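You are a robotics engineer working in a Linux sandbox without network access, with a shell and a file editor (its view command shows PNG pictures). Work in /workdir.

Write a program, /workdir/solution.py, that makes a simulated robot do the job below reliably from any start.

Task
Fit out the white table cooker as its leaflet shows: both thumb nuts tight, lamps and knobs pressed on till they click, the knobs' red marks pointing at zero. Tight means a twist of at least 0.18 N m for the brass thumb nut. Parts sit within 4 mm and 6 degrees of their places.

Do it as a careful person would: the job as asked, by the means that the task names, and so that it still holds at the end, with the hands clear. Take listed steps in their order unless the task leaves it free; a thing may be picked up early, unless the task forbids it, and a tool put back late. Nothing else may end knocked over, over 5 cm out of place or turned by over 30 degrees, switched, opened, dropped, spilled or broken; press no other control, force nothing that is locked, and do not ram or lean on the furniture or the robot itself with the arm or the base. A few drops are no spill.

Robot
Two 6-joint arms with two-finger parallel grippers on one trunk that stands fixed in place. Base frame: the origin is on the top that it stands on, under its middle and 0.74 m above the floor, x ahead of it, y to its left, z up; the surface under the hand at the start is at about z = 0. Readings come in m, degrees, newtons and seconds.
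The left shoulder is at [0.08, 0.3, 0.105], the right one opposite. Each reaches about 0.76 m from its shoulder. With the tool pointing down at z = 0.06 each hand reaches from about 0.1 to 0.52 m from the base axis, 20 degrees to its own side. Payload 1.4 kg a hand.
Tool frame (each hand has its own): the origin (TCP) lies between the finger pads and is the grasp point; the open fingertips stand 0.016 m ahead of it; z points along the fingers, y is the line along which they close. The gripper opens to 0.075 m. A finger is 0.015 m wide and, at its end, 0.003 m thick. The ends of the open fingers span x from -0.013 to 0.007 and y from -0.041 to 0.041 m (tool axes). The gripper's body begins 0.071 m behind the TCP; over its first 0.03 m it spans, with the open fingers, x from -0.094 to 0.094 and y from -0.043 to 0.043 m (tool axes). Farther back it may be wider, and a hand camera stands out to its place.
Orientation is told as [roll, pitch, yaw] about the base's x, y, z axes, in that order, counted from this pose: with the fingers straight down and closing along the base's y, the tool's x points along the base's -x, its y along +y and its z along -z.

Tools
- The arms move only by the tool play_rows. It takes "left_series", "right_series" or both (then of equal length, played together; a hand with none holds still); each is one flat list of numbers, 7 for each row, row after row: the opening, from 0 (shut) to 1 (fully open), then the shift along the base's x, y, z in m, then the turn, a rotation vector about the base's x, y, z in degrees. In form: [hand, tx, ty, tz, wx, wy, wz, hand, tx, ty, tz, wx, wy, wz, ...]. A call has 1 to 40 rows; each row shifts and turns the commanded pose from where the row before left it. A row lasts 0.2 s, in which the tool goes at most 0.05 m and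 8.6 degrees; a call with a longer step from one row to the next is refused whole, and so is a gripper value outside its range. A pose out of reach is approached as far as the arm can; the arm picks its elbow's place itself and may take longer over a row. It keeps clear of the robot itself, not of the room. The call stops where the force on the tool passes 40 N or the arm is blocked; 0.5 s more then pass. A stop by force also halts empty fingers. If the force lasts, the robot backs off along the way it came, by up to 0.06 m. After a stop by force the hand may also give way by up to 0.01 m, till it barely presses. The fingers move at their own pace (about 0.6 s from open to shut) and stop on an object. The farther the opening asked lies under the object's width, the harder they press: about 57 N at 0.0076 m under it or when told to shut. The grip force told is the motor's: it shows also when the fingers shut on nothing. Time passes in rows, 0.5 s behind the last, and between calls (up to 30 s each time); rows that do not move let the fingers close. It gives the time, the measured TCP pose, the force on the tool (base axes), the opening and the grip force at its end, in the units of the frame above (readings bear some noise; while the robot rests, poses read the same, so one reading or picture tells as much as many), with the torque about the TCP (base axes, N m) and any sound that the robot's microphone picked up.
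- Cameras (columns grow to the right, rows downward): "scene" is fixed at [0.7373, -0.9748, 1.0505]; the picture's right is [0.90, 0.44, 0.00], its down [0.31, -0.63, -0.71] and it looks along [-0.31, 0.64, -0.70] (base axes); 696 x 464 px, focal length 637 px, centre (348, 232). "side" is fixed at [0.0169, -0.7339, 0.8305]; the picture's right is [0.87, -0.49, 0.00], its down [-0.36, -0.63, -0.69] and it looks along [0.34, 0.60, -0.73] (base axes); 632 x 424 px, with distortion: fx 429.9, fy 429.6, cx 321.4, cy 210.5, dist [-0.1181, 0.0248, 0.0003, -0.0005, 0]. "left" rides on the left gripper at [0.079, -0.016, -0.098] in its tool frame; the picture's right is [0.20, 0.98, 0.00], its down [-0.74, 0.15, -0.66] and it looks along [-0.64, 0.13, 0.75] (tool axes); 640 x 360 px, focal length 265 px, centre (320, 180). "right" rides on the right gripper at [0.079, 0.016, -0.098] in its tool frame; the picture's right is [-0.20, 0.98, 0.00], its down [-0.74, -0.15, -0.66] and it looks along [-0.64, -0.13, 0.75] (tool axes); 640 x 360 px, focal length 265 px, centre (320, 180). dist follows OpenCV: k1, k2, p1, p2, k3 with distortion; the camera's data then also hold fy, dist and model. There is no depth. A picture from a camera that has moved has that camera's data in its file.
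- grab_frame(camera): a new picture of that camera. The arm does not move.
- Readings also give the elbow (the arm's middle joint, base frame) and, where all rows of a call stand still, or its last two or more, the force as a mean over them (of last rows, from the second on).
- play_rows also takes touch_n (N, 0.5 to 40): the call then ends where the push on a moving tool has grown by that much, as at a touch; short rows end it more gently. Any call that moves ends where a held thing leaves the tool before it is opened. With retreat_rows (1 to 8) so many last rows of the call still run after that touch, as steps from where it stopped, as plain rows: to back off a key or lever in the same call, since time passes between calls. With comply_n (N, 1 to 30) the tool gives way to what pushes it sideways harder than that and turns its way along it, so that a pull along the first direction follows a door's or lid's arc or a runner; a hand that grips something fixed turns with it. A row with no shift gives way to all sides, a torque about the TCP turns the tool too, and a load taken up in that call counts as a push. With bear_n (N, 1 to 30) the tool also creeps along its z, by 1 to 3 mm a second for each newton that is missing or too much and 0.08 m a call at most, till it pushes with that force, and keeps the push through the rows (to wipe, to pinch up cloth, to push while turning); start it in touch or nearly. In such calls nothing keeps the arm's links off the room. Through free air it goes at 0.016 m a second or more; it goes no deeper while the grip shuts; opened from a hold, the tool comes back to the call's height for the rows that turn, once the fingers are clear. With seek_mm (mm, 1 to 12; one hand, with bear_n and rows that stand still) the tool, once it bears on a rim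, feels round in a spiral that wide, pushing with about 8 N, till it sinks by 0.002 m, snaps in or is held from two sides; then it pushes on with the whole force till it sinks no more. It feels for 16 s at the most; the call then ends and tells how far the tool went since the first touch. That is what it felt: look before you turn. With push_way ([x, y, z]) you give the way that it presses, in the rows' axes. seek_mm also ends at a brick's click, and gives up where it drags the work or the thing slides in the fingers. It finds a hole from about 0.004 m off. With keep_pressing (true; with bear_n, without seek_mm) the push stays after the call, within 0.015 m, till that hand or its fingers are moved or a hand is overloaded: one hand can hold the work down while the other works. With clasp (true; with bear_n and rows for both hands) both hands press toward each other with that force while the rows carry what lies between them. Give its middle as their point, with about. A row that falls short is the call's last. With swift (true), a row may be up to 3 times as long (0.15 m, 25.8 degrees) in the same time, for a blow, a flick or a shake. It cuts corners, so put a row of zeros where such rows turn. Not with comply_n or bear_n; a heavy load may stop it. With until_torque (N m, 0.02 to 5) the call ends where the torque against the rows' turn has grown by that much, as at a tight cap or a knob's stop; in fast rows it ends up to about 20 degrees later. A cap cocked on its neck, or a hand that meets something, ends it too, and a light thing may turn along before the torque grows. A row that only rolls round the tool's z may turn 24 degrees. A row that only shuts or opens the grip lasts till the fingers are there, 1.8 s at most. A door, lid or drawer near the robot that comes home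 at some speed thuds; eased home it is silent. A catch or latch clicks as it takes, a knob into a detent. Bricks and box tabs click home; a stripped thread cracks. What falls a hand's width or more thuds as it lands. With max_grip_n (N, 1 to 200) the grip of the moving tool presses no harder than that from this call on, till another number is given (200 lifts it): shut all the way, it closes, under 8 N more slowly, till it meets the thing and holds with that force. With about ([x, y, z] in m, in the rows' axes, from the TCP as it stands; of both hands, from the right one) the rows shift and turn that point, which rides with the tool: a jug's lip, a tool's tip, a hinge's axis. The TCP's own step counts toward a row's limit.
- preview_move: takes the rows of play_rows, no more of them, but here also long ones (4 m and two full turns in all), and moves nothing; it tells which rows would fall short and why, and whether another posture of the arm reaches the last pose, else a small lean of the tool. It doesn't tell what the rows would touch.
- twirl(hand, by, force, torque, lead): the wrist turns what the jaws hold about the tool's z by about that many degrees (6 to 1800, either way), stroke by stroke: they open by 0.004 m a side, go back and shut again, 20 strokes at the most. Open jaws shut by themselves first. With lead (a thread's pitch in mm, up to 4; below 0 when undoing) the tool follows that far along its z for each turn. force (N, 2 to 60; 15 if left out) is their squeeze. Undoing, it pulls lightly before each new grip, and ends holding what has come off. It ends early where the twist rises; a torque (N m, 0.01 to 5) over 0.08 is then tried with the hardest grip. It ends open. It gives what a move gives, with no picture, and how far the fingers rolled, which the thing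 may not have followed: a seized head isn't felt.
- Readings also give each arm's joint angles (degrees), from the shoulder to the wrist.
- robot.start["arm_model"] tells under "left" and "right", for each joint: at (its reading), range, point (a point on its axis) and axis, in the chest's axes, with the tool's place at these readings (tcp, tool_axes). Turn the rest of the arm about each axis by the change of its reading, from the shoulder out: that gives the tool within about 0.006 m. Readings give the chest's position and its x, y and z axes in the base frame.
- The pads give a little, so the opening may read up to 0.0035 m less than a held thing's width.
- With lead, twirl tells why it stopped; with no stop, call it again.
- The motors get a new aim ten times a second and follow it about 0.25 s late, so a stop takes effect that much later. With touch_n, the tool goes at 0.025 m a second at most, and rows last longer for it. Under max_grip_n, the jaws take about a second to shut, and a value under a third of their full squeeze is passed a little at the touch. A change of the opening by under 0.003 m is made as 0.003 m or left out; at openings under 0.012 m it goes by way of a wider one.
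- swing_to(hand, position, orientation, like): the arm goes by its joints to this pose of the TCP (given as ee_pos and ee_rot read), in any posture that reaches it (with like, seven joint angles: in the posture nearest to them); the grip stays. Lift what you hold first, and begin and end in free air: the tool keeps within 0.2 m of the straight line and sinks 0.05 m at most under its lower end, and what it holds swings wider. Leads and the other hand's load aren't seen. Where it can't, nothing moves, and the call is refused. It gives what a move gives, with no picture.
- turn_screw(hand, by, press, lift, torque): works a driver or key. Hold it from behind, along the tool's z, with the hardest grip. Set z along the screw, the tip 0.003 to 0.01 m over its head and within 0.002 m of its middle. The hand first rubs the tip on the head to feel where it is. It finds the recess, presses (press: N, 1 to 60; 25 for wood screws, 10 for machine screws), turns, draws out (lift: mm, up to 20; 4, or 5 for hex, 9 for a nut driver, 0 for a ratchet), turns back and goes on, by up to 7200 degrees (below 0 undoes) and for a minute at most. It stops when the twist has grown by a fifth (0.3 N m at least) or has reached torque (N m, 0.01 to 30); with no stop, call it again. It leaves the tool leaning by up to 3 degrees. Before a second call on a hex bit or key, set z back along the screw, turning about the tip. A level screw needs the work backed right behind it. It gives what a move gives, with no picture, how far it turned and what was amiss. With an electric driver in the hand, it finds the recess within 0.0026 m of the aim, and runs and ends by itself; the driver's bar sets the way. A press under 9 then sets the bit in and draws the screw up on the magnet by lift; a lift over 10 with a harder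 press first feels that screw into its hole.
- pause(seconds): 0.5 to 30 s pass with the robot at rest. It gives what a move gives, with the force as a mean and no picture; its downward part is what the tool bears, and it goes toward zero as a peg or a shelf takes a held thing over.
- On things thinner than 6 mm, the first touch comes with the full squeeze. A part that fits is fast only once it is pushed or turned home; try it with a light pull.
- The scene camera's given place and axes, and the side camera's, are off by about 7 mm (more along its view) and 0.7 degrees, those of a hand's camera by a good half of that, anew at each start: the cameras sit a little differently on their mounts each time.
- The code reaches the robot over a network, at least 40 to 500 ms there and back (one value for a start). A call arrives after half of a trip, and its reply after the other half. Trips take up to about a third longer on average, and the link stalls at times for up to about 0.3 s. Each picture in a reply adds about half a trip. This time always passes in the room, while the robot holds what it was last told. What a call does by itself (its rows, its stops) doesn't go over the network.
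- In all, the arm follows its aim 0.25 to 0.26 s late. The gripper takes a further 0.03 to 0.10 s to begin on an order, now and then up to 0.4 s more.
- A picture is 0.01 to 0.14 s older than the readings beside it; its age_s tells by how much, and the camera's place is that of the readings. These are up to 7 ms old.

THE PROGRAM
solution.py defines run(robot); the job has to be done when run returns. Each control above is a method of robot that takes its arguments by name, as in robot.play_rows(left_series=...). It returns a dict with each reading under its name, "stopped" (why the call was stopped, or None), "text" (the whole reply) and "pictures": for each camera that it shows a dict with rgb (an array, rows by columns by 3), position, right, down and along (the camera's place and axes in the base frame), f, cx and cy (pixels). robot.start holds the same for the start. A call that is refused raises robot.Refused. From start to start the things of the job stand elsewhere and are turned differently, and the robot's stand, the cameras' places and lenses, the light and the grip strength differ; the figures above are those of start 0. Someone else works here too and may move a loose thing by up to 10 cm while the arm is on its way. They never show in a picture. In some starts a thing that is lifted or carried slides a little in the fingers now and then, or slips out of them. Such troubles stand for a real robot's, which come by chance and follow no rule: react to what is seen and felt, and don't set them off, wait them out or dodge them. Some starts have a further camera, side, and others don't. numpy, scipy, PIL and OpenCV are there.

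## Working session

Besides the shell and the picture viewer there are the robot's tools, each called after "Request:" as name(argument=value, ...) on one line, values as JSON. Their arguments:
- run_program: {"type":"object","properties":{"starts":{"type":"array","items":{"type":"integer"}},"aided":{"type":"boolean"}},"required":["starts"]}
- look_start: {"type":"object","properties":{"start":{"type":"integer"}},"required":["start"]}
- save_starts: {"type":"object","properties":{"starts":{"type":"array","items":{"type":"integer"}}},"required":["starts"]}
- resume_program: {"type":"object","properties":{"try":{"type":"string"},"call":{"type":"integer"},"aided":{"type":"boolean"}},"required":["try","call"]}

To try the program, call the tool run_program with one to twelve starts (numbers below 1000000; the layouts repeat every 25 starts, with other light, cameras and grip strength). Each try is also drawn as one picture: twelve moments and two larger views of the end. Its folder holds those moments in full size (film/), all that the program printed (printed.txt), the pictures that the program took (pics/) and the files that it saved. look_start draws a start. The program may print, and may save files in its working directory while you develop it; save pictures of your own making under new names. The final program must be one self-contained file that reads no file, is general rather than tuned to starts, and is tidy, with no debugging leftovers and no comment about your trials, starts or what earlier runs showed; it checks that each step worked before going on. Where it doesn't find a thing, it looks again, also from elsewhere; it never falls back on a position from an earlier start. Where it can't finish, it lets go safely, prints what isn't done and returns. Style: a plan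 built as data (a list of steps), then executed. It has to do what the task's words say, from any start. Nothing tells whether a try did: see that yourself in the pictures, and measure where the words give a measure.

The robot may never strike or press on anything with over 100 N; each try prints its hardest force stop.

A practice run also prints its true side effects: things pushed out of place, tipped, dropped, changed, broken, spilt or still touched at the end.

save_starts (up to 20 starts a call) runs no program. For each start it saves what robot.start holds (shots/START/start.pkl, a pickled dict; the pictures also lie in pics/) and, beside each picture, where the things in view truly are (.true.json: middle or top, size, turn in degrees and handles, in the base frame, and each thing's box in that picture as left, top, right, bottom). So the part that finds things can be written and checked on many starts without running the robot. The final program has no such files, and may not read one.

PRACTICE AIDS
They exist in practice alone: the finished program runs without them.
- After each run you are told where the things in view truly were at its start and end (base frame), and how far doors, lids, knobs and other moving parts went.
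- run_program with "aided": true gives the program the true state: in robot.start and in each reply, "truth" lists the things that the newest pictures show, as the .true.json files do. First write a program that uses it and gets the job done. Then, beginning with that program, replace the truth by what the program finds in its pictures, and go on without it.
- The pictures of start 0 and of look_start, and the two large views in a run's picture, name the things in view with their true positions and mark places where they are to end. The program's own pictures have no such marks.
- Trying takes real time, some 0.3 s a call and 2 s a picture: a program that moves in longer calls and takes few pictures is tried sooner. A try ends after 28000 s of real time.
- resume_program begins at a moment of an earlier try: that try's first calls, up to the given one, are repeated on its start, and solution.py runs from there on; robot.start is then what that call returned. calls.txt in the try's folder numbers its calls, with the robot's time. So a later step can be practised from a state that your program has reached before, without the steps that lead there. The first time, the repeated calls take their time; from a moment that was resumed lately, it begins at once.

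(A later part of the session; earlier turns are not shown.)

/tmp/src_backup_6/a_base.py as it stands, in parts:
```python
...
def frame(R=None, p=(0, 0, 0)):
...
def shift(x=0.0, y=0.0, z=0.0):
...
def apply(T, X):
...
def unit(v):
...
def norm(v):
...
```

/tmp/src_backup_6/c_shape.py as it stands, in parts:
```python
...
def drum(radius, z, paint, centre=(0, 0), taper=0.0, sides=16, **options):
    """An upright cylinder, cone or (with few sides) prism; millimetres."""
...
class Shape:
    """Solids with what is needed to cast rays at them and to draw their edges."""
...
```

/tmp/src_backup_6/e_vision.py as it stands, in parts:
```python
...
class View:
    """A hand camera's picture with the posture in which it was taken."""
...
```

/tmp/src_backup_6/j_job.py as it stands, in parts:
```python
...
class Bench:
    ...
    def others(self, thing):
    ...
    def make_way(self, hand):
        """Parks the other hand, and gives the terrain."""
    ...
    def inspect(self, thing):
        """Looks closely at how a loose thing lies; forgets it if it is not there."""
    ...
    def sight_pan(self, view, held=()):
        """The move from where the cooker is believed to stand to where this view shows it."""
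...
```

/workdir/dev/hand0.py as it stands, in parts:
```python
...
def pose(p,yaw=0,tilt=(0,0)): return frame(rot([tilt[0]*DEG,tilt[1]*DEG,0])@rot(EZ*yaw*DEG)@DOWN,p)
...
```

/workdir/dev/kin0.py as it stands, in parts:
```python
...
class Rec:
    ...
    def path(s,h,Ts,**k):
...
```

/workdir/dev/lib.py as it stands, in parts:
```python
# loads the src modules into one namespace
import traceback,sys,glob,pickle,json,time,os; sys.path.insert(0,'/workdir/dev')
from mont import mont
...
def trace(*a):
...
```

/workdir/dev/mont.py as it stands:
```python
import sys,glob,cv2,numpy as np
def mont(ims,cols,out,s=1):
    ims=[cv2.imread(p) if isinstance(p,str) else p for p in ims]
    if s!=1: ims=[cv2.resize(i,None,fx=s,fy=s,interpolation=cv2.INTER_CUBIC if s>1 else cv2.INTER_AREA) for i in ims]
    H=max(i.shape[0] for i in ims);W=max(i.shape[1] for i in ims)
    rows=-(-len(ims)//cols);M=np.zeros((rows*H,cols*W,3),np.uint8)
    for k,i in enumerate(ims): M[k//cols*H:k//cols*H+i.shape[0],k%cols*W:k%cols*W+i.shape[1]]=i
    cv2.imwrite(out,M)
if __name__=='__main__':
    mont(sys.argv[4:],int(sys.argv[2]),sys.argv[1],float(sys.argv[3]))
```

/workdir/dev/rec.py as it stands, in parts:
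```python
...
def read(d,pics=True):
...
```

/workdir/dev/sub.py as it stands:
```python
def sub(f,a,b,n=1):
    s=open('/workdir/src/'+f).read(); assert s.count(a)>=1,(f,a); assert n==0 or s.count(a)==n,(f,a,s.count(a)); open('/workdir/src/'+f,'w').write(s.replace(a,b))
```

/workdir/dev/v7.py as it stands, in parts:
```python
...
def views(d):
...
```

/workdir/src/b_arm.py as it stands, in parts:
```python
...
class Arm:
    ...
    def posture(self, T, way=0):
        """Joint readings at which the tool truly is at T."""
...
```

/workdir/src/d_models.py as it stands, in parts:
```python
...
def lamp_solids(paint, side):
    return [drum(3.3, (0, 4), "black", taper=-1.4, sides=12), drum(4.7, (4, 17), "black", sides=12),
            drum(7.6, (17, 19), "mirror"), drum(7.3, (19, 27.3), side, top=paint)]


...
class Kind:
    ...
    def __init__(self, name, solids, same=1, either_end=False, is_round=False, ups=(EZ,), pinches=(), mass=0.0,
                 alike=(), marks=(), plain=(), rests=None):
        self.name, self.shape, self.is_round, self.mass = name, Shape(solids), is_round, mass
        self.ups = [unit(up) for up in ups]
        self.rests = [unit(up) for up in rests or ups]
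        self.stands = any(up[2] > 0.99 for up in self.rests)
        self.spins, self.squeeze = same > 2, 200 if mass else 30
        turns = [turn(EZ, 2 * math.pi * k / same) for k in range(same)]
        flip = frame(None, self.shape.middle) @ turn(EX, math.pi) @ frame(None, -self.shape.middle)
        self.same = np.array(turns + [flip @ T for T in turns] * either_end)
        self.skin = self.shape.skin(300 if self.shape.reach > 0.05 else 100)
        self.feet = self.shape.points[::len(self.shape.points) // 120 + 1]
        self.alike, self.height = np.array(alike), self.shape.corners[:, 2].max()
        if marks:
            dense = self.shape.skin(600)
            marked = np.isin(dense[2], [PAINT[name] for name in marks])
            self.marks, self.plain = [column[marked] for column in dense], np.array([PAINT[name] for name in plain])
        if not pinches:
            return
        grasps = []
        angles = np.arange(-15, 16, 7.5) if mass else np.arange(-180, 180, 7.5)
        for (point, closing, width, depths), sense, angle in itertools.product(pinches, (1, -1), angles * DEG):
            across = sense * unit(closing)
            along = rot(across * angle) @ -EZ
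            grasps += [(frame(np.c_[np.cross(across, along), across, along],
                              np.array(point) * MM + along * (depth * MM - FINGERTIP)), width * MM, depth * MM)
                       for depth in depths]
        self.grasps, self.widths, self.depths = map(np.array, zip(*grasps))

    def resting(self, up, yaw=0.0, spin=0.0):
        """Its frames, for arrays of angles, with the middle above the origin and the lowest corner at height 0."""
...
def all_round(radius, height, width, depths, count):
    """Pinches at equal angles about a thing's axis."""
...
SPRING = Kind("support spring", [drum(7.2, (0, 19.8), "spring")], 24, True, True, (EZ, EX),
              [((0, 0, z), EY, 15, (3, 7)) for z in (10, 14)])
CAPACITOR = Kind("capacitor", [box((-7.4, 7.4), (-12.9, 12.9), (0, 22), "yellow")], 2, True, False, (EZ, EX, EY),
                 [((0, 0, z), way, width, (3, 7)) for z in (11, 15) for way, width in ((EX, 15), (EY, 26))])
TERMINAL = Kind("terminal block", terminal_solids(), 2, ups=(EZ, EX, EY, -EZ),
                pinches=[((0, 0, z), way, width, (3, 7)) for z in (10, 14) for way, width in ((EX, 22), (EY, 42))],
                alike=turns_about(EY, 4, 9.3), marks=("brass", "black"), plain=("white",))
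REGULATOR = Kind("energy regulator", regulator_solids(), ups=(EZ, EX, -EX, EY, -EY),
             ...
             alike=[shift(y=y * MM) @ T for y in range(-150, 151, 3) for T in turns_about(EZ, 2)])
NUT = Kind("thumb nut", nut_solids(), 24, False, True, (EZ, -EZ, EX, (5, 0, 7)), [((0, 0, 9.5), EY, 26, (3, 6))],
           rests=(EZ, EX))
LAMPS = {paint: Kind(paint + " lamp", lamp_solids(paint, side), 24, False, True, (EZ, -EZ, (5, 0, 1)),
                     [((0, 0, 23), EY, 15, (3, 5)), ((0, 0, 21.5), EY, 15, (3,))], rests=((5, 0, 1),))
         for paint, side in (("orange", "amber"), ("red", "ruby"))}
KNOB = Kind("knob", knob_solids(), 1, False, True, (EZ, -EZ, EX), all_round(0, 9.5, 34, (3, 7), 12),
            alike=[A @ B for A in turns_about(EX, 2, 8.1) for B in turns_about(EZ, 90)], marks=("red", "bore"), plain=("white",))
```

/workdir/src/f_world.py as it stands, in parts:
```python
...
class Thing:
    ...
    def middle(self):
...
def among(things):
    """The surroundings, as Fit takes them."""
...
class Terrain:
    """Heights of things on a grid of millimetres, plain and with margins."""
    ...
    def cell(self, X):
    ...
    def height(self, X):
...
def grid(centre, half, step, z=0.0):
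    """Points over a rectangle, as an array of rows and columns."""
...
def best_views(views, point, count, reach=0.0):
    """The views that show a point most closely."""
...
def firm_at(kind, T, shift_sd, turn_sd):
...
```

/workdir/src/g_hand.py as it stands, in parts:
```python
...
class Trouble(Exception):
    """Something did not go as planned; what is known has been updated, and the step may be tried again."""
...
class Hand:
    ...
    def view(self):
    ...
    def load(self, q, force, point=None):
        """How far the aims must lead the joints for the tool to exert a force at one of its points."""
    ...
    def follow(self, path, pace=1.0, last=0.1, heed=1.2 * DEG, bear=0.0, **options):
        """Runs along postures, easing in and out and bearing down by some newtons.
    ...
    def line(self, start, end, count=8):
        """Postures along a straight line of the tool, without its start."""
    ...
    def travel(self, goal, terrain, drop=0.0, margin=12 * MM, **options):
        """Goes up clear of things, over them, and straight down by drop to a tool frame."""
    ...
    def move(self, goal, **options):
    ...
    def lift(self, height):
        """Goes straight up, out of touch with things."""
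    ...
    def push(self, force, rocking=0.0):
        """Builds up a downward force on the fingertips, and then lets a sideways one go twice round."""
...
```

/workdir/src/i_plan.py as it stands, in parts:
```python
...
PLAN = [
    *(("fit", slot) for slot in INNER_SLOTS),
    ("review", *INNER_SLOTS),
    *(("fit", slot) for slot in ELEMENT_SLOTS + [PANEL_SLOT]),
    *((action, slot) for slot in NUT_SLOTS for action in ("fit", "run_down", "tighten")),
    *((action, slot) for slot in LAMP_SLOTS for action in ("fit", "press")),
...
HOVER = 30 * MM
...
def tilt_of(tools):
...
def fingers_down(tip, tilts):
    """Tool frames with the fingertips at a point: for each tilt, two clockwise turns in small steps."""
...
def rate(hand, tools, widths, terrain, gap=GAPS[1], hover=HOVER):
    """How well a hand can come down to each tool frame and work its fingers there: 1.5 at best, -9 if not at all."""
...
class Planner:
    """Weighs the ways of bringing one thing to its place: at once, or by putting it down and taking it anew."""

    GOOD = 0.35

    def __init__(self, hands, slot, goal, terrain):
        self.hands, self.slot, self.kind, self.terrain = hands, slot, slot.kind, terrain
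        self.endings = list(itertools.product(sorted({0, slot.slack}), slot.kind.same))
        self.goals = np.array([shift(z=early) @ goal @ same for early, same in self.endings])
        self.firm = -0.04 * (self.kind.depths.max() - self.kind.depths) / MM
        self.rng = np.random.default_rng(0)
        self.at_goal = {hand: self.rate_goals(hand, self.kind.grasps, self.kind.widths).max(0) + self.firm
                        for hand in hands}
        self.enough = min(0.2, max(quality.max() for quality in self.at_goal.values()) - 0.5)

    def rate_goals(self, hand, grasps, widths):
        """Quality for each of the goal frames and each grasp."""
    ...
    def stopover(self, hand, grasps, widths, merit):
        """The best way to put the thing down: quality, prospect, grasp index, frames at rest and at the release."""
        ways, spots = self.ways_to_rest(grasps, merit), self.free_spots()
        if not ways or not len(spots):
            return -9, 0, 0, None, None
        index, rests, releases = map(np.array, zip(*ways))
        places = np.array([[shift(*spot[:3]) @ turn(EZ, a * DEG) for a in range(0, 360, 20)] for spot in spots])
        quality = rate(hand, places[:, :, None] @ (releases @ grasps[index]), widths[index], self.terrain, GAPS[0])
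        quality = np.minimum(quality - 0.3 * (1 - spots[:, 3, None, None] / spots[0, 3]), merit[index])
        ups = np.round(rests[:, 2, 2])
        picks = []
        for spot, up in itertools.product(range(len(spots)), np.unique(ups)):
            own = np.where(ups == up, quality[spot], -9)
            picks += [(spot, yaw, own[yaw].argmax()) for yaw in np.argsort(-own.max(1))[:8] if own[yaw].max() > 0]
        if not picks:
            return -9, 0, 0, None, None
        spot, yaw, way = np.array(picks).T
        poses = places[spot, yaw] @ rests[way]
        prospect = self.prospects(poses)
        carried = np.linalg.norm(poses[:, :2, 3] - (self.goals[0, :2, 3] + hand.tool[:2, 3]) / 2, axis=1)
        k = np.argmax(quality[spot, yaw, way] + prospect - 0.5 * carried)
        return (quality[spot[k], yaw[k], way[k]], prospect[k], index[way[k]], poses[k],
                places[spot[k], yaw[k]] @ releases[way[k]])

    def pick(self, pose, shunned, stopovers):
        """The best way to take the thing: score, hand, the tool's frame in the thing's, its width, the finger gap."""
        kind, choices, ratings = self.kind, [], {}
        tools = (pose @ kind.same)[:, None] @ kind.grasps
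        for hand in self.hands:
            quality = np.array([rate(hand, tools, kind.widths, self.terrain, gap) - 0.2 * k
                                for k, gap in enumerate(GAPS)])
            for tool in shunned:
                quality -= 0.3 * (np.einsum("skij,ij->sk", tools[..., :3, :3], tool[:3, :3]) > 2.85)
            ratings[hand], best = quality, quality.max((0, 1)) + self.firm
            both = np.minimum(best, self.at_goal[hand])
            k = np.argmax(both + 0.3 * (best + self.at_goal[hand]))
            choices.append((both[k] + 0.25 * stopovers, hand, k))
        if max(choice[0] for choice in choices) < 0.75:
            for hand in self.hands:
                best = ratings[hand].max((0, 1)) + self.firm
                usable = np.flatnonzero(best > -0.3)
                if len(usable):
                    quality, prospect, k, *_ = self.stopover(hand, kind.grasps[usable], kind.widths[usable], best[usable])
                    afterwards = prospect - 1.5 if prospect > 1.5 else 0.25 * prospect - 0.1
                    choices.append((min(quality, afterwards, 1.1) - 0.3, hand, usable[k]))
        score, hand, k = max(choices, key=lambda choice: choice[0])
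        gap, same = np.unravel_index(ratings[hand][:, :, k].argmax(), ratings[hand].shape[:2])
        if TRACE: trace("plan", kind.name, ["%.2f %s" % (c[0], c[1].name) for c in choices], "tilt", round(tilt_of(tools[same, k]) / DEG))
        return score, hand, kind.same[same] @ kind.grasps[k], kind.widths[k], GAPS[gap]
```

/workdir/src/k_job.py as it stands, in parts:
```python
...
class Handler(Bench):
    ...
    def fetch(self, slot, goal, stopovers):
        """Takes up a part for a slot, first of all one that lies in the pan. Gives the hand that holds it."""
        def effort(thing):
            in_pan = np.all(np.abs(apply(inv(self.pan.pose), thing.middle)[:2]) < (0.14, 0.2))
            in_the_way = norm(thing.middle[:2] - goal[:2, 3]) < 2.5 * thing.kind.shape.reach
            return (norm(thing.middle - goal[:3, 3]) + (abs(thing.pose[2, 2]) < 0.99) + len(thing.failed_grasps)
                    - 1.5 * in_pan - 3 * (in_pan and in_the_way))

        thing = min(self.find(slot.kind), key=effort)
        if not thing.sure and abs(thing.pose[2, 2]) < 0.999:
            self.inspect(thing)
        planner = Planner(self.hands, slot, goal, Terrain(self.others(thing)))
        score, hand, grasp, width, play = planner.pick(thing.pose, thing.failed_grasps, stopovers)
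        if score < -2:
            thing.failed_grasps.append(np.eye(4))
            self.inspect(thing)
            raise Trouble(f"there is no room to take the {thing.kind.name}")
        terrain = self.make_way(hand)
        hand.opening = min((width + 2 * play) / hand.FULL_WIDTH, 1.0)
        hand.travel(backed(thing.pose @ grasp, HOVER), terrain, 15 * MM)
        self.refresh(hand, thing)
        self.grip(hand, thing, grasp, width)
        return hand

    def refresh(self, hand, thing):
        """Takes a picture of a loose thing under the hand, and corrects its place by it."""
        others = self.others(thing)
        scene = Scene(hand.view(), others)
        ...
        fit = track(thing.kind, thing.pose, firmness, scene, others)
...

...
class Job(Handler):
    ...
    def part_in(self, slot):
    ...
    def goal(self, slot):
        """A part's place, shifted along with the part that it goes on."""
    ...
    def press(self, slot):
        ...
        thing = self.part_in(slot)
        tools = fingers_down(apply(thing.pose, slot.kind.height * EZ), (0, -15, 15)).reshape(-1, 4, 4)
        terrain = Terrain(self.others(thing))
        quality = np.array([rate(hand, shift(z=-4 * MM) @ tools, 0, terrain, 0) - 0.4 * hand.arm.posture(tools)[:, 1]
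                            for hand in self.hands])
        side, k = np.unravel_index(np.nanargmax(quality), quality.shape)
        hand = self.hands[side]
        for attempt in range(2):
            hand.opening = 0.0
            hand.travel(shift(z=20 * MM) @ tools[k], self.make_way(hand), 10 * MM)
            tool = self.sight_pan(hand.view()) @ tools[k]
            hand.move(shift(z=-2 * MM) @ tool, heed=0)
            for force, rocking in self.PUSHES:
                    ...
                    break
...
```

```bash
cd /workdir; export OMP_NUM_THREADS=1; cat > dev/q5.py <<'E'
from lib import *
from rec import read
import re
def variants(paint,side):
    base=[drum(3.3,(0,4),"black",taper=-1.4,sides=12),drum(4.7,(4,17),"black",sides=12),drum(7.6,(17,19),"mirror")]
    out={}
    for r,top,ch,tp in [(7.3,27.3,0,0),(7.0,27.3,0,0),(7.3,27.3,1.2,1.2),(7.2,27.6,1.5,1.2),(7.0,27.6,1.2,1.),(7.3,27.,0,0),(7.3,26.5,0,0),(7.0,27.,0,0),(7.,26.5,0,0)]:
        s=base+([drum(r,(19,top),side,top=paint)] if not ch else [drum(r,(19,top-ch),side,top=paint),drum(r,(top-ch,top),paint,taper=tp)])
        out[r,top,ch,tp]=Shape(s)
    return out
V={p:variants(p,s) for p,s in (("orange","amber"),("red","ruby"))}
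res=collections.defaultdict(list)
for s in (100,102,103,106,107,108):
    d='runs/022_start%d'%s
    job,n=pickle.load(open(d+'/ck_end.pkl','rb'));n0=pickle.load(open(d+'/ck_30.pkl','rb'))[1]
    log=read(d,False);views=[]
    for k,(nm,kw,r) in enumerate([l for l in log if 'refused' not in l[2]]):
        if nm=='grab_frame' and k>n0:
            h=[h for h in job.hands if h.name==kw['camera']][0];p=r['pictures'][h.name];p['rgb']=cv2.imdecode(p['rgb'],1)
            v=View(h.arm,p,np.zeros(6),.03);seen=job.sight_pan(v);v.frame=inv(seen)@v.frame;v.eye=v.frame[:3,3];views.append(v)
    for slot in LAMP_SLOTS:
        th=job.part_in(slot);T=shift(z=-slot.travel)@job.goal(slot);vs=best_views(views,T[:3,3],4)
        for key,sh in V[slot.name.split()[0]].items():
            f=Fit(sh,T,vs,firm_at(th.kind,T,[MM,MM,.01*MM],.1*DEG),(3,2,2),among(job.others(th)))
            g=[Fit(sh,f.pose,[v],firm_at(th.kind,T,[5*MM]*3,.1*DEG),(3,2,2),among(job.others(th))) for v in vs]
            res[key].append((f.support,np.mean([(x.pose[:3,3]-f.pose[:3,3])@unit(T[:3,3]-v.eye)/MM for x,v in zip(g,vs)])))
for k,v in res.items(): print(k,np.mean(v,0),np.std(v,0))
E
python3 dev/q5.py
```

```text
(7.3, 27.3, 0, 0) [0.502 2.436] [0.075 1.106]
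(7.0, 27.3, 0, 0) [0.55  0.894] [0.079 0.722]
(7.3, 27.3, 1.2, 1.2) [0.565 3.073] [0.074 1.262]
(7.2, 27.6, 1.5, 1.2) [0.578 2.378] [0.072 1.174]
(7.0, 27.6, 1.2, 1.0) [0.636 0.921] [0.074 0.688]
(7.3, 27.0, 0, 0) [0.518 2.378] [0.076 1.133]
(7.3, 26.5, 0, 0) [0.519 2.406] [0.079 0.973]
(7.0, 27.0, 0, 0) [0.567 0.717] [0.079 0.635]
(7.0, 26.5, 0, 0) [0.571 0.428] [0.077 0.385]
```

```bash
cd /workdir; export OMP_NUM_THREADS=1; sed -i 's/for r,top,ch,tp in \[.*\]:/for r,top,ch,tp in [(6.9,27.6,1.2,1.),(6.8,27.6,1.2,1.),(6.9,27.2,1.2,1.),(6.9,28,1.2,1.),(6.9,27.6,1.6,1.4),(6.9,27.6,.9,.7),(6.9,28,1.8,1.5),(7,28,1.8,1.8),(6.9,27.2,1.2,1.5)]:/' dev/q5.py; python3 dev/q5.py
```

```text
(6.9, 27.6, 1.2, 1.0) [0.637 0.056] [0.074 0.507]
(6.8, 27.6, 1.2, 1.0) [ 0.631 -0.896] [0.073 0.36 ]
(6.9, 27.2, 1.2, 1.0) [ 0.605 -0.212] [0.07  0.455]
(6.9, 28, 1.2, 1.0) [0.641 0.249] [0.077 0.562]
(6.9, 27.6, 1.6, 1.4) [ 0.585 -0.339] [0.064 0.559]
(6.9, 27.6, 0.9, 0.7) [0.652 0.156] [0.076 0.625]
(6.9, 28, 1.8, 1.5) [ 0.602 -0.178] [0.067 0.49 ]
(7, 28, 1.8, 1.8) [0.604 0.554] [0.069 0.612]
(6.9, 27.2, 1.2, 1.5) [ 0.594 -0.465] [0.064 0.459]
```

```bash
cd /workdir; export OMP_NUM_THREADS=1; python3 - <<'E'
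import sys; sys.path.insert(0,'/workdir/dev')
from sub import sub
sub('d_models.py','''drum(7.6, (17, 19), "mirror"), drum(7.3, (19, 27.3), side, top=paint)]''','''drum(7.6, (17, 19), "mirror"), drum(6.9, (19, 26.8), side, top=paint),
            drum(6.9, (26.8, 27.8), paint, taper=0.8)]''')
E
cat > dev/q6.py <<'E'
# offline: plan lying lamps at random places, following stopovers
from lib import *
import lib
rng=np.random.default_rng(1)
for s in (101,104,105,100):
    job,n=pickle.load(open('runs/022_start%d/ck_20.pkl'%s,'rb'))
    for slot in LAMP_SLOTS:
      for up in slot.kind.ups[::-1][:2]:
       for trial in range(3):
        things=[t for t in job.things if t.kind is not slot.kind];ter=Terrain(things)
        while True:
            xy=np.array([rng.uniform(.2,.5),rng.choice([-1,1])*rng.uniform(.25,.45),0]);
            g=ter.height(grid(xy[:2],(.02,.02),.002))
            if np.ptp(g)<1e-4 and g.min()>-.001: break
        pose=shift(xy[0],xy[1],g.min())@slot.kind.resting(up,rng.uniform(0,6.3))
        out=[]
        for k in range(5):
            pl=Planner(job.hands,slot,job.goal(slot),ter)
            score,hand,grasp,width,play=pl.pick(pose,[],k)
            q=pl.rate_goals(hand,grasp[None],width).max()
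            out.append('%s %.2f tilt %.0f q %.2f'%(hand.name,score,tilt_of(pose@grasp)/DEG,q))
            if score<-2 or q>pl.enough-.4*k: break
            pose=pl.stopover(hand,grasp[None],np.array([width]),np.ones(1))[3]
            if pose is None: break
        print(s,slot.name,up.round(1),xy[:2].round(2),' -> '.join(out),flush=True)
E
time python3 dev/q6.py
```

```text
101 orange lamp [1.  0.  0.2] [ 0.33 -0.33] right 0.61 tilt 4 q -9.00 -> right 1.16 tilt 41 q 0.99
101 orange lamp [1.  0.  0.2] [0.21 0.4 ] left 0.68 tilt 34 q 0.85
101 orange lamp [1.  0.  0.2] [ 0.3  -0.31] right 0.61 tilt 4 q -9.00 -> right 1.16 tilt 41 q 0.99
101 orange lamp [-0. -0. -1.] [0.24 0.33] left 0.33 tilt 30 q -9.00 -> left 0.61 tilt 4 q -9.00 -> left 0.61 tilt 4 q -9.00 -> left 0.61 tilt 4 q -9.00 -> left 0.61 tilt 4 q -9.00
101 orange lamp [-0. -0. -1.] [ 0.28 -0.31] right 0.33 tilt 30 q -9.00 -> right 1.16 tilt 41 q 0.99
101 orange lamp [-0. -0. -1.] [0.25 0.44] left 0.33 tilt 30 q -9.00 -> left 0.61 tilt 4 q -9.00 -> left 0.61 tilt 4 q -9.00 -> left 0.61 tilt 4 q -9.00 -> left 0.61 tilt 4 q -9.00
101 red lamp [1.  0.  0.2] [0.21 0.34] left 0.61 tilt 4 q -9.00 -> left 1.07 tilt 41 q 0.99
101 red lamp [1.  0.  0.2] [ 0.35 -0.35] right 0.77 tilt 34 q 0.85
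101 red lamp [1.  0.  0.2] [0.24 0.39] left 0.91 tilt 41 q 0.99
101 red lamp [-0. -0. -1.] [0.26 0.41] left 0.33 tilt 30 q -9.00 -> left 0.61 tilt 4 q -9.00 -> left 0.61 tilt 4 q -9.00 -> left 0.61 tilt 4 q -9.00 -> left 0.61 tilt 4 q -9.00
101 red lamp [-0. -0. -1.] [ 0.22 -0.42] right 0.30 tilt 30 q -9.00 -> right 1.16 tilt 41 q 0.99
101 red lamp [-0. -0. -1.] [0.34 0.3 ] left 0.33 tilt 30 q -9.00 -> left 0.61 tilt 4 q -9.00 -> left 0.61 tilt 4 q -9.00 -> left 0.61 tilt 4 q -9.00 -> left 0.61 tilt 4 q -9.00
104 orange lamp [1.  0.  0.2] [0.25 0.35] left 0.91 tilt 41 q 0.99
104 orange lamp [1.  0.  0.2] [0.27 0.4 ] left 0.91 tilt 41 q 0.99
104 orange lamp [1.  0.  0.2] [ 0.25 -0.33] right 0.77 tilt 34 q 0.85
104 orange lamp [-0. -0. -1.] [0.41 0.33] left 0.33 tilt 30 q -9.00 -> left 0.61 tilt 4 q -9.00 -> left 0.61 tilt 4 q -9.00 -> left 0.61 tilt 4 q -9.00 -> left 0.61 tilt 4 q -9.00
104 orange lamp [-0. -0. -1.] [ 0.28 -0.33] right 0.33 tilt 30 q -9.00 -> right 0.60 tilt 4 q -9.00 -> right 1.41 tilt 41 q 0.99
104 orange lamp [-0. -0. -1.] [0.3  0.36] left 0.33 tilt 30 q -9.00 -> left 1.16 tilt 41 q 0.99
104 red lamp [1.  0.  0.2] [ 0.22 -0.3 ] right 0.77 tilt 34 q 0.85
104 red lamp [1.  0.  0.2] [0.41 0.33] left 0.61 tilt 4 q -9.00 -> left 1.16 tilt 41 q 0.99
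104 red lamp [1.  0.  0.2] [0.31 0.34] left 0.71 tilt 34 q 0.85
104 red lamp [-0. -0. -1.] [ 0.23 -0.31] right 0.33 tilt 30 q -9.00 -> right 0.61 tilt 4 q -9.00 -> right 1.41 tilt 41 q 0.99
104 red lamp [-0. -0. -1.] [ 0.29 -0.37] right 0.33 tilt 30 q -9.00 -> right 0.61 tilt 4 q -9.00 -> right 1.41 tilt 41 q 0.99
104 red lamp [-0. -0. -1.] [0.24 0.41] left 0.33 tilt 30 q -9.00 -> left 0.61 tilt 4 q -9.00 -> left 0.61 tilt 4 q -9.00 -> left 0.61 tilt 4 q -9.00 -> left 0.61 tilt 4 q -9.00
105 orange lamp [1.  0.  0.2] [0.43 0.36] left 0.82 tilt 41 q 0.99
105 orange lamp [1.  0.  0.2] [0.42 0.33] left 0.77 tilt 34 q 0.85
105 orange lamp [1.  0.  0.2] [0.36 0.31] left 0.61 tilt 4 q -9.00 -> left 1.07 tilt 41 q 0.99
105 orange lamp [-0. -0. -1.] [0.39 0.33] left 0.33 tilt 30 q -9.00 -> left 0.61 tilt 4 q -9.00 -> right 1.27 tilt 41 q 0.99
105 orange lamp [-0. -0. -1.] [ 0.21 -0.35] right 0.33 tilt 30 q -9.00 -> right 1.02 tilt 34 q 0.85
105 orange lamp [-0. -0. -1.] [0.29 0.34] left 0.33 tilt 30 q -9.00 -> left 0.61 tilt 4 q -9.00 -> right 1.27 tilt 41 q 0.99
105 red lamp [1.  0.  0.2] [ 0.29 -0.3 ] right 0.61 tilt 4 q -9.00 -> right 1.16 tilt 41 q 0.99
105 red lamp [1.  0.  0.2] [ 0.21 -0.34] right 0.77 tilt 34 q 0.85
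105 red lamp [1.  0.  0.2] [0.34 0.29] left 0.61 tilt 4 q -9.00 -> right 1.02 tilt 41 q 0.99
105 red lamp [-0. -0. -1.] [ 0.32 -0.41] right 0.33 tilt 30 q -9.00 -> right 1.02 tilt 34 q 0.85
105 red lamp [-0. -0. -1.] [0.29 0.41] left 0.33 tilt 30 q -9.00 -> left 0.61 tilt 4 q -9.00 -> right 1.27 tilt 41 q 0.99
105 red lamp [-0. -0. -1.] [0.22 0.36] left 0.33 tilt 30 q -9.00 -> left 0.61 tilt 4 q -9.00 -> right 1.27 tilt 41 q 0.99
100 orange lamp [1.  0.  0.2] [0.21 0.38] left 0.77 tilt 34 q 0.85
100 orange lamp [1.  0.  0.2] [0.25 0.28] left 0.91 tilt 41 q 0.99
100 orange lamp [1.  0.  0.2] [0.28 0.28] left 0.82 tilt 41 q 0.99
100 orange lamp [-0. -0. -1.] [0.25 0.36] left 0.33 tilt 30 q -9.00 -> left 0.61 tilt 4 q -9.00 -> right 1.27 tilt 41 q 0.99
100 orange lamp [-0. -0. -1.] [0.24 0.27] left 0.33 tilt 30 q -9.00 -> left 0.61 tilt 4 q -9.00 -> right 1.27 tilt 41 q 0.99
100 orange lamp [-0. -0. -1.] [ 0.28 -0.3 ] right 0.33 tilt 30 q -9.00 -> right 0.61 tilt 4 q -9.00 -> right 1.41 tilt 41 q 0.99
100 red lamp [1.  0.  0.2] [0.23 0.38] left 0.77 tilt 34 q 0.85
100 red lamp [1.  0.  0.2] [0.21 0.34] left 0.90 tilt 41 q 0.99
100 red lamp [1.  0.  0.2] [ 0.22 -0.29] right 0.77 tilt 34 q 0.85
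100 red lamp [-0. -0. -1.] [0.34 0.31] left 0.33 tilt 30 q -9.00 -> left 1.09 tilt 41 q 0.99
100 red lamp [-0. -0. -1.] [0.45 0.26] left 0.33 tilt 30 q -9.00 -> left 0.61 tilt 4 q -9.00 -> right 1.27 tilt 41 q 0.99
100 red lamp [-0. -0. -1.] [0.24 0.33] left 0.33 tilt 30 q -9.00 -> left 0.61 tilt 4 q -9.00 -> right 1.27 tilt 41 q 0.99
real	1m31.529s
user	1m30.974s
sys	0m0.517s
```

```bash
cd /workdir; export OMP_NUM_THREADS=1; python3 - <<'E'
import sys; sys.path.insert(0,'/workdir/dev')
from sub import sub
sub('i_plan.py','''for yaw in np.argsort(-own.max(1))[:8] if own[yaw].max() > 0]''','''for yaw in np.flatnonzero(own.max(1) > 0)]''')
sub('i_plan.py','''        self.rng = np.random.default_rng(0)
''','')
sub('i_plan.py','''    GOOD = 0.35
''','''    GOOD = 0.35
    rng = np.random.default_rng(0)
''')
E
cat > dev/q6.py <<'E'
# offline: plan things lying at random places, following stopovers. args: slot indices
from lib import *
import lib
rng=np.random.default_rng(int(sys.argv[1]))
for idx in map(int,sys.argv[2:]):
  slot=PLAN[idx][1];n=0;t0=time.time();hist=collections.Counter()
  for s in (100,101,102,103,104,105,106,107,108):
      try: job,_=pickle.load(open('runs/022_start%d/ck_%02d.pkl'%(s,idx),'rb'))
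      except Exception: continue
      for up in slot.kind.ups:
        things=[t for t in job.things if t.kind is not slot.kind or t.slot];ter=Terrain(things)
        while True:
            xy=np.array([rng.uniform(.17,.5),rng.choice([-1,1])*rng.uniform(.22,.5),0]);r=slot.kind.shape.reach*.8
            g=ter.height(grid(xy[:2],(r,r),.002))
            if np.ptp(g)<1e-4 and g.min()>-.001: break
        pose=shift(xy[0],xy[1],g.min())@slot.kind.resting(up,rng.uniform(0,6.3),rng.uniform(0,6.3)*slot.kind.is_round)
        out=[];ok=False
        for k in range(5):
            pl=Planner(job.hands,slot,job.goal(slot),ter)
            score,hand,grasp,width,play=pl.pick(pose,[],k)
            q=pl.rate_goals(hand,grasp[None],width).max()
            out.append('%s %.2f tilt %.0f q %.2f'%(hand.name[0],score,tilt_of(pose@grasp)/DEG,q))
            if score<-2: break
            if q>pl.enough-.4*k: ok=True;break
            pose=pl.stopover(hand,grasp[None],np.array([width]),np.ones(1))[3]
            if pose is None: break
        hist[k if ok else 'fail']+=1
        if not ok or k>2 or q<.3: print(s,slot.name,up.round(1),xy[:2].round(2),' -> '.join(out),flush=True)
  print('##',slot.name,dict(hist),'%.0f s'%(time.time()-t0),flush=True)
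E
(timeout 570 python3 dev/q6.py 1 20 22 14 2 5 > /tmp/a.txt &  timeout 570 python3 dev/q6.py 2 6 7 8 9 24 27 17 > /tmp/b.txt; wait); cat /tmp/a.txt /tmp/b.txt
```

```text
104 orange lamp [-0. -0. -1.] [0.23 0.22] r -9.00 tilt 158 q 1.19
## orange lamp {0: 13, 1: 8, 2: 5, 'fail': 1} 34 s
## red lamp {0: 9, 1: 6, 2: 6} 29 s
100 right thumb nut [-0. -0. -1.] [ 0.43 -0.48] r -9.00 tilt 180 q 1.50
101 right thumb nut [-0. -0. -1.] [ 0.2 -0.3] r -9.00 tilt 172 q 1.46
102 right thumb nut [-0. -0. -1.] [ 0.35 -0.28] r -9.00 tilt 180 q 1.50
103 right thumb nut [-0. -0. -1.] [ 0.32 -0.4 ] r -9.00 tilt 180 q 1.50
104 right thumb nut [-0. -0. -1.] [ 0.25 -0.25] r -9.00 tilt 180 q 1.50
105 right thumb nut [-0. -0. -1.] [ 0.3  -0.49] r -9.00 tilt 180 q 1.50
106 right thumb nut [-0. -0. -1.] [0.22 0.3 ] r -9.00 tilt 180 q 1.50
107 right thumb nut [-0. -0. -1.] [ 0.24 -0.48] r -9.00 tilt 180 q 1.50
108 right thumb nut [-0. -0. -1.] [ 0.38 -0.47] r -9.00 tilt 180 q 1.50
## right thumb nut {0: 10, 'fail': 9, 1: 17} 123 s
107 spring 3 [1. 0. 0.] [0.48 0.27] r -9.00 tilt 84 q 1.49
## spring 3 {0: 9, 2: 3, 1: 5, 'fail': 1} 167 s
104 spring 6 [1. 0. 0.] [ 0.48 -0.3 ] r -9.00 tilt 90 q 1.50
## spring 6 {0: 9, 1: 6, 2: 2, 'fail': 1} 181 s
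104 capacitor [1. 0. 0.] [0.32 0.25] r -9.00 tilt 90 q 1.43
## capacitor {0: 9, 1: 17, 'fail': 1} 119 s
104 terminal block [1. 0. 0.] [0.28 0.41] r -9.00 tilt 90 q 1.46
104 terminal block [0. 1. 0.] [0.19 0.26] r -9.00 tilt 90 q 1.46
## terminal block {0: 9, 1: 12, 2: 13, 'fail': 2} 181 s
## right regulator {1: 35, 2: 1, 0: 9} 74 s
## left regulator {0: 8, 1: 33, 2: 4} 61 s
## right knob {0: 5, 2: 6, 1: 7} 51 s
## left knob {1: 7, 2: 6, 0: 5} 59 s
100 left thumb nut [-0. -0. -1.] [0.32 0.29] r -9.00 tilt 142 q 0.56
101 left thumb nut [-0. -0. -1.] [ 0.28 -0.37] r -9.00 tilt 180 q -9.00
```

```bash
cd /workdir; export OMP_NUM_THREADS=1; python3 - <<'E'
import sys; sys.path.insert(0,'/workdir/dev')
from sub import sub
sub('d_models.py','''(EZ, -EZ, EX, (5, 0, 7)), [((0, 0, 9.5), EY, 26, (3, 6))],
           rests=(EZ, EX))''','''(EZ, -EZ, EX, (5, 0, 7)),
           [((0, 0, 9.5), EY, 26, (3, 6)), ((0, 0, 7), EY, 26, (2,))], rests=(EZ, EX))''')
s=open('/workdir/dev/q6.py').read()
s=s.replace("        if not ok or k>2","""        if not ok and pose is not None:
            tools=(pose@slot.kind.same)[:,None]@slot.kind.grasps
            out.append(str([round(rate(h,tools,slot.kind.widths,ter).max(),2) for h in job.hands]))
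            c=ter.cell(pose[:3,3]);im=cv2.applyColorMap((ter.top[max(c[0]-100,0):c[0]+100,max(c[1]-100,0):c[1]+100].clip(-.01,.05)*4000+40).astype(np.uint8),cv2.COLORMAP_JET)
            for p in apply(pose,slot.kind.feet): q_=ter.cell(p);im[q_[0]-max(c[0]-100,0),q_[1]-max(c[1]-100,0)]=255
            cv2.imwrite('/tmp/f_%d_%d_%d.png'%(idx,s,n),im);n+=1
        if not ok or k>2""")
open('/workdir/dev/q6.py','w').write(s)
E
rm -f /tmp/f_*.png; (timeout 570 python3 dev/q6.py 1 20 22 14 2 5 > /tmp/a.txt &  timeout 570 python3 dev/q6.py 2 6 7 17 > /tmp/b.txt; wait); cat /tmp/a.txt /tmp/b.txt; ls /tmp/f_*; python3 dev/mont.py v/a.png 5 2 /tmp/f_*.png
```

```text
104 orange lamp [-0. -0. -1.] [0.23 0.22] r -9.00 tilt 158 q 1.19 -> [np.float64(-9.0), np.float64(1.15)]
## orange lamp {0: 13, 1: 8, 2: 5, 'fail': 1} 40 s
## red lamp {0: 9, 1: 6, 2: 6} 35 s
## right thumb nut {0: 10, 2: 9, 1: 17} 225 s
107 spring 3 [1. 0. 0.] [0.48 0.27] r -9.00 tilt 84 q 1.49 -> [np.float64(-9.0), np.float64(-9.0)]
## spring 3 {0: 9, 2: 3, 1: 5, 'fail': 1} 133 s
104 spring 6 [1. 0. 0.] [ 0.48 -0.3 ] r -9.00 tilt 90 q 1.50 -> [np.float64(-9.0), np.float64(-9.0)]
## spring 6 {0: 9, 1: 7, 'fail': 1, 2: 1} 115 s
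104 capacitor [1. 0. 0.] [0.32 0.25] r -9.00 tilt 90 q 1.43 -> [np.float64(-9.0), np.float64(-9.0)]
## capacitor {0: 9, 1: 17, 'fail': 1} 103 s
104 terminal block [1. 0. 0.] [0.28 0.41] r -9.00 tilt 90 q 1.46 -> [np.float64(-9.0), np.float64(-9.0)]
104 terminal block [0. 1. 0.] [0.19 0.26] r -9.00 tilt 90 q 1.46 -> [np.float64(-9.0), np.float64(-9.0)]
## terminal block {0: 9, 1: 12, 2: 13, 'fail': 2} 172 s
104 left thumb nut [1. 0. 0.] [0.32 0.25] l -9.00 tilt 90 q 1.50 -> [np.float64(-9.0), np.float64(-9.0)]
## left thumb nut {0: 12, 2: 9, 1: 14, 'fail': 1} 210 s
/tmp/f_17_104_0.png
/tmp/f_20_104_0.png
/tmp/f_2_107_0.png
/tmp/f_5_104_0.png
/tmp/f_6_104_0.png
/tmp/f_7_104_0.png
/tmp/f_7_104_1.png
```

View /workdir/v/a.png

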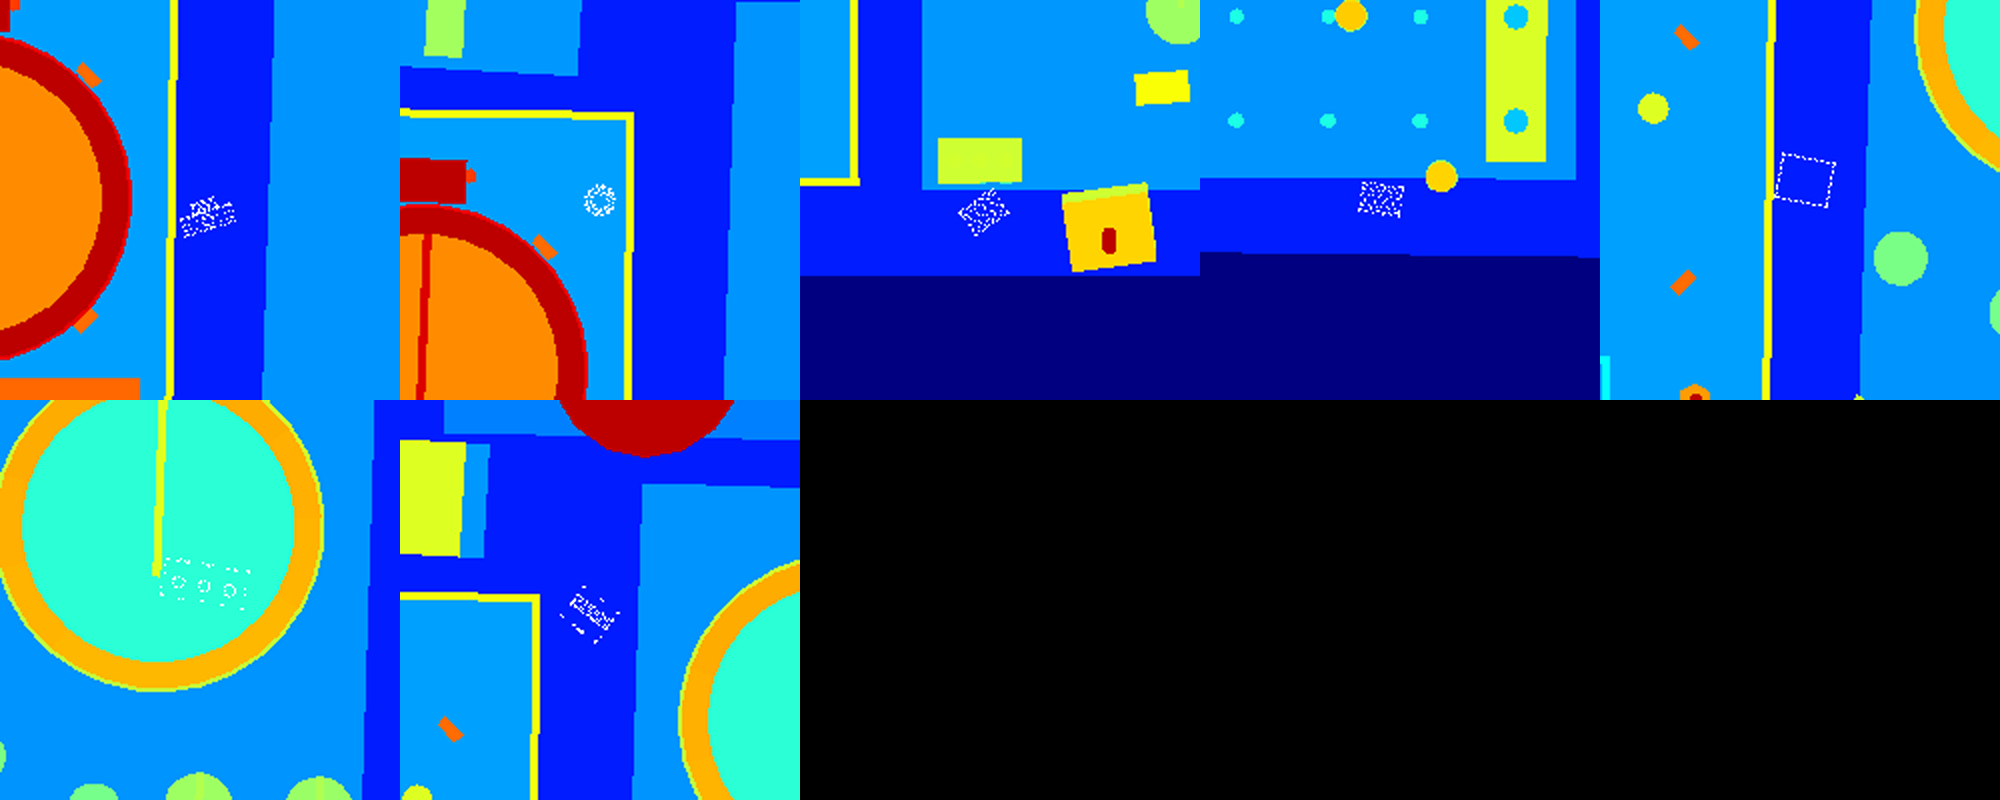

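```bash
cd /workdir; export OMP_NUM_THREADS=1; cat > /tmp/p2.py <<'E'
import sys; sys.path.insert(0,'/workdir/dev')
from sub import sub
sub('d_models.py','''            along = rot(across * angle) @ -EZ
''','''            along = rot(across * angle) @ (EX if closing[2] else -EZ)
''')
sub('d_models.py','''[((0, 0, z), EY, 15, (3, 7)) for z in (10, 14)])''','''[((0, 0, 10), EY, 15, (3, 7)), ((0, 0, 14), EY, 15, (3, 7)), ((0, 0, 10), EZ, 20, (2,))])''')
sub('d_models.py','''for z in (11, 15) for way, width in ((EX, 15), (EY, 26))])''','''for z in (11, 15) for way, width in ((EX, 15), (EY, 26))]
                 + [((0, 0, 11), EZ, 22, (2,))])''')
sub('d_models.py','''for z in (10, 14) for way, width in ((EX, 22), (EY, 42))],''','''for z in (10, 14) for way, width in ((EX, 22), (EY, 42))]
                + [((0, 0, 9.5), EZ, 19, (2,))],''')
sub('d_models.py','''((0, 0, 7), EY, 26, (2,))], rests=(EZ, EX))''','''((0, 0, 7), EY, 26, (2,)), ((0, 0, 7), EZ, 14, (2,))],
           rests=(EZ, -EZ, EX))''')
sub('d_models.py','''((0, 0, 21.5), EY, 15, (3,))], rests=((5, 0, 1),))''','''((0, 0, 21.5), EY, 15, (3,))], rests=(-EZ, (5, 0, 1)))''')
sub('d_models.py','''all_round(0, 9.5, 34, (3, 7), 12),
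''','''
            all_round(0, 9.5, 34, (3, 7), 12) + [((0, 0, 8.1), EZ, 17, (2,))],
''')
sub('d_models.py','(EZ, -EZ, EX), \n','(EZ, -EZ, EX),\n')
sub('i_plan.py','''for yaw in np.flatnonzero(own.max(1) > 0)]''','''for yaw in np.flatnonzero(own.max(1) > least)]''')
sub('i_plan.py','''        ups = np.round(rests[:, 2, 2])
''','''        ups, least = np.round(rests[:, 2, 2]), np.clip(quality.max() - 0.3, -1.5, 0)
''')
sub('i_plan.py','''usable = np.flatnonzero(best > -0.3)''','''usable = np.flatnonzero(best > -1)''')
sub('k_job.py','''        if score < -2:
            thing.failed_grasps.append(np.eye(4))
            self.inspect(thing)
''','''        if score < -2 or len(thing.failed_grasps) > 3:
            thing.failed_grasps = [np.eye(4)]
            if thing.sure and not thing.kind.mass:
                self.nudge(thing)
            self.inspect(thing)
''')
sub('k_job.py','''    def refresh(self, hand, thing):''','''    def touch(self, tips, terrain):
        """Brings shut fingertips over the first of some points, all of which they can reach. Gives hand and frame."""
        tools = np.array([fingers_down(tip, (0, -15, 15, -30)).reshape(-1, 4, 4) for tip in tips])
        quality = np.array([rate(hand, tools, 0, terrain, 0).min(0) - 0.4 * hand.arm.posture(tools[0])[:, 1]
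                            for hand in self.hands])
        side, k = np.unravel_index(np.nanargmax(quality), quality.shape)
        if quality[side, k] < -2:
            raise Trouble("the fingertips cannot get there")
        hand = self.hands[side]
        hand.opening = 0.0
        hand.travel(shift(z=20 * MM) @ tools[0, k], self.make_way(hand), 10 * MM)
        return hand, tools[0, k]

    def nudge(self, thing):
        """Drags a thing a little way into the open, with the shut fingertips on top of it."""
        terrain, feet = Terrain(self.others(thing)), apply(thing.pose, thing.kind.feet)
        home = np.array([0.35, 0.3 * np.sign(thing.middle[1]), 0])

        def crowding(step):
            in_the_way = max((terrain.height(feet + share * step) - feet[:, 2]).max() for share in (0.3, 0.6, 1))
            around = terrain.height(grid(thing.middle + step, (0.035, 0.035), 2 * MM)) - feet[:, 2].min()
            return 10 * max(in_the_way, 0) + np.abs(around).clip(0, 0.025).mean() + 0.03 * norm(thing.middle + step - home)

        step = min((rot(EZ * angle * DEG) @ EX * 22 * MM for angle in range(0, 360, 15)), key=crowding)
        top = np.r_[thing.middle[:2], Terrain([thing]).wide[terrain.cell(thing.middle)]]
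        hand, tool = self.touch([top, top + step], terrain)
        hand.move(tool, heed=0)
        hand.push(3)
        hand.follow(hand.line(hand.tool, shift(*step) @ hand.tool), 0.15, heed=0, bear=3)
        hand.lift(HOVER)
        if TRACE: trace("nudged", thing.kind.name, step / MM)
        thing.pose = shift(*0.7 * step) @ thing.pose

    def refresh(self, hand, thing):''')
sub('k_job.py','''        tools = fingers_down(apply(thing.pose, slot.kind.height * EZ), (0, -15, 15)).reshape(-1, 4, 4)
        terrain = Terrain(self.others(thing))
        quality = np.array([rate(hand, shift(z=-4 * MM) @ tools, 0, terrain, 0) - 0.4 * hand.arm.posture(tools)[:, 1]
                            for hand in self.hands])
        side, k = np.unravel_index(np.nanargmax(quality), quality.shape)
        hand = self.hands[side]
        for attempt in range(2):
            hand.opening = 0.0
            hand.travel(shift(z=20 * MM) @ tools[k], self.make_way(hand), 10 * MM)
            tool = self.sight_pan(hand.view()) @ tools[k]
''','''        for _ in range(2):
            top = apply(thing.pose, slot.kind.height * EZ)
            hand, tool = self.touch([top, top - 4 * MM * EZ], Terrain(self.others(thing)))
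            tool = self.sight_pan(hand.view()) @ tool
''')
E
python3 /tmp/p2.py; grep -n "widths\[0\]\|\.depths" src/*.py | cut -c1-140; rm -f /tmp/f_*.png; (timeout 570 python3 dev/q6.py 1 20 2 5 > /tmp/a.txt &  timeout 570 python3 dev/q6.py 2 6 7 24 > /tmp/b.txt; wait); cat /tmp/a.txt /tmp/b.txt
```

```text
src/d_models.py:169:        self.grasps, self.widths, self.depths = map(np.array, zip(*grasps))
src/i_plan.py:114:        self.firm = -0.04 * (self.kind.depths.max() - self.kind.depths) / MM
src/k_job.py:371:        terrain, width = Terrain(self.others(self.part_in(slot))), slot.kind.widths[0]
src/k_job.py:385:        if abs(hand.width - slot.kind.widths[0]) > 4 * MM:
src/k_job.py:386:            self.let_go(hand, slot.kind.widths[0])
src/k_job.py:408:        width = slot.kind.widths[0]
src/k_job.py:432:        self.let_go(hand, slot.kind.widths[0] + 7 * MM)
101 orange lamp [-0. -0. -1.] [0.49 0.42] l 0.21 tilt 30 q -9.00 -> l 0.33 tilt 30 q -9.00 -> l 0.33 tilt 30 q -9.00 -> l 0.33 tilt 30 q -9.00 -> l 0.33 tilt 30 q -9.00 -> [np.float64(-9.0), np.float64(1.45)]
104 orange lamp [-0. -0. -1.] [0.23 0.22] l -0.40 tilt 0 q -9.00 -> l 0.33 tilt 30 q -9.00 -> l 0.33 tilt 30 q -9.00 -> l 1.66 tilt 41 q 0.99
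107 orange lamp [-0. -0. -1.] [0.34 0.36] l 0.33 tilt 30 q -9.00 -> l 0.33 tilt 30 q -9.00 -> l 0.33 tilt 30 q -9.00 -> l 0.33 tilt 30 q -9.00 -> l 0.33 tilt 30 q -9.00 -> [np.float64(-9.0), np.float64(1.45)]
108 orange lamp [-0. -0. -1.] [0.41 0.33] l 0.33 tilt 30 q -9.00 -> l 0.33 tilt 30 q -9.00 -> l 0.33 tilt 30 q -9.00 -> l 0.33 tilt 30 q -9.00 -> l 0.33 tilt 30 q -9.00 -> [np.float64(-9.0), np.float64(1.45)]
## orange lamp {0: 13, 1: 7, 'fail': 3, 2: 3, 3: 1} 62 s
## spring 3 {0: 9, 1: 7, 2: 2} 256 s
## spring 6 {0: 9, 2: 2, 1: 7} 144 s
## capacitor {0: 9, 1: 17, 2: 1} 125 s
## terminal block {0: 9, 1: 12, 2: 15} 187 s
## right knob {0: 4, 2: 7, 1: 7} 43 s
```

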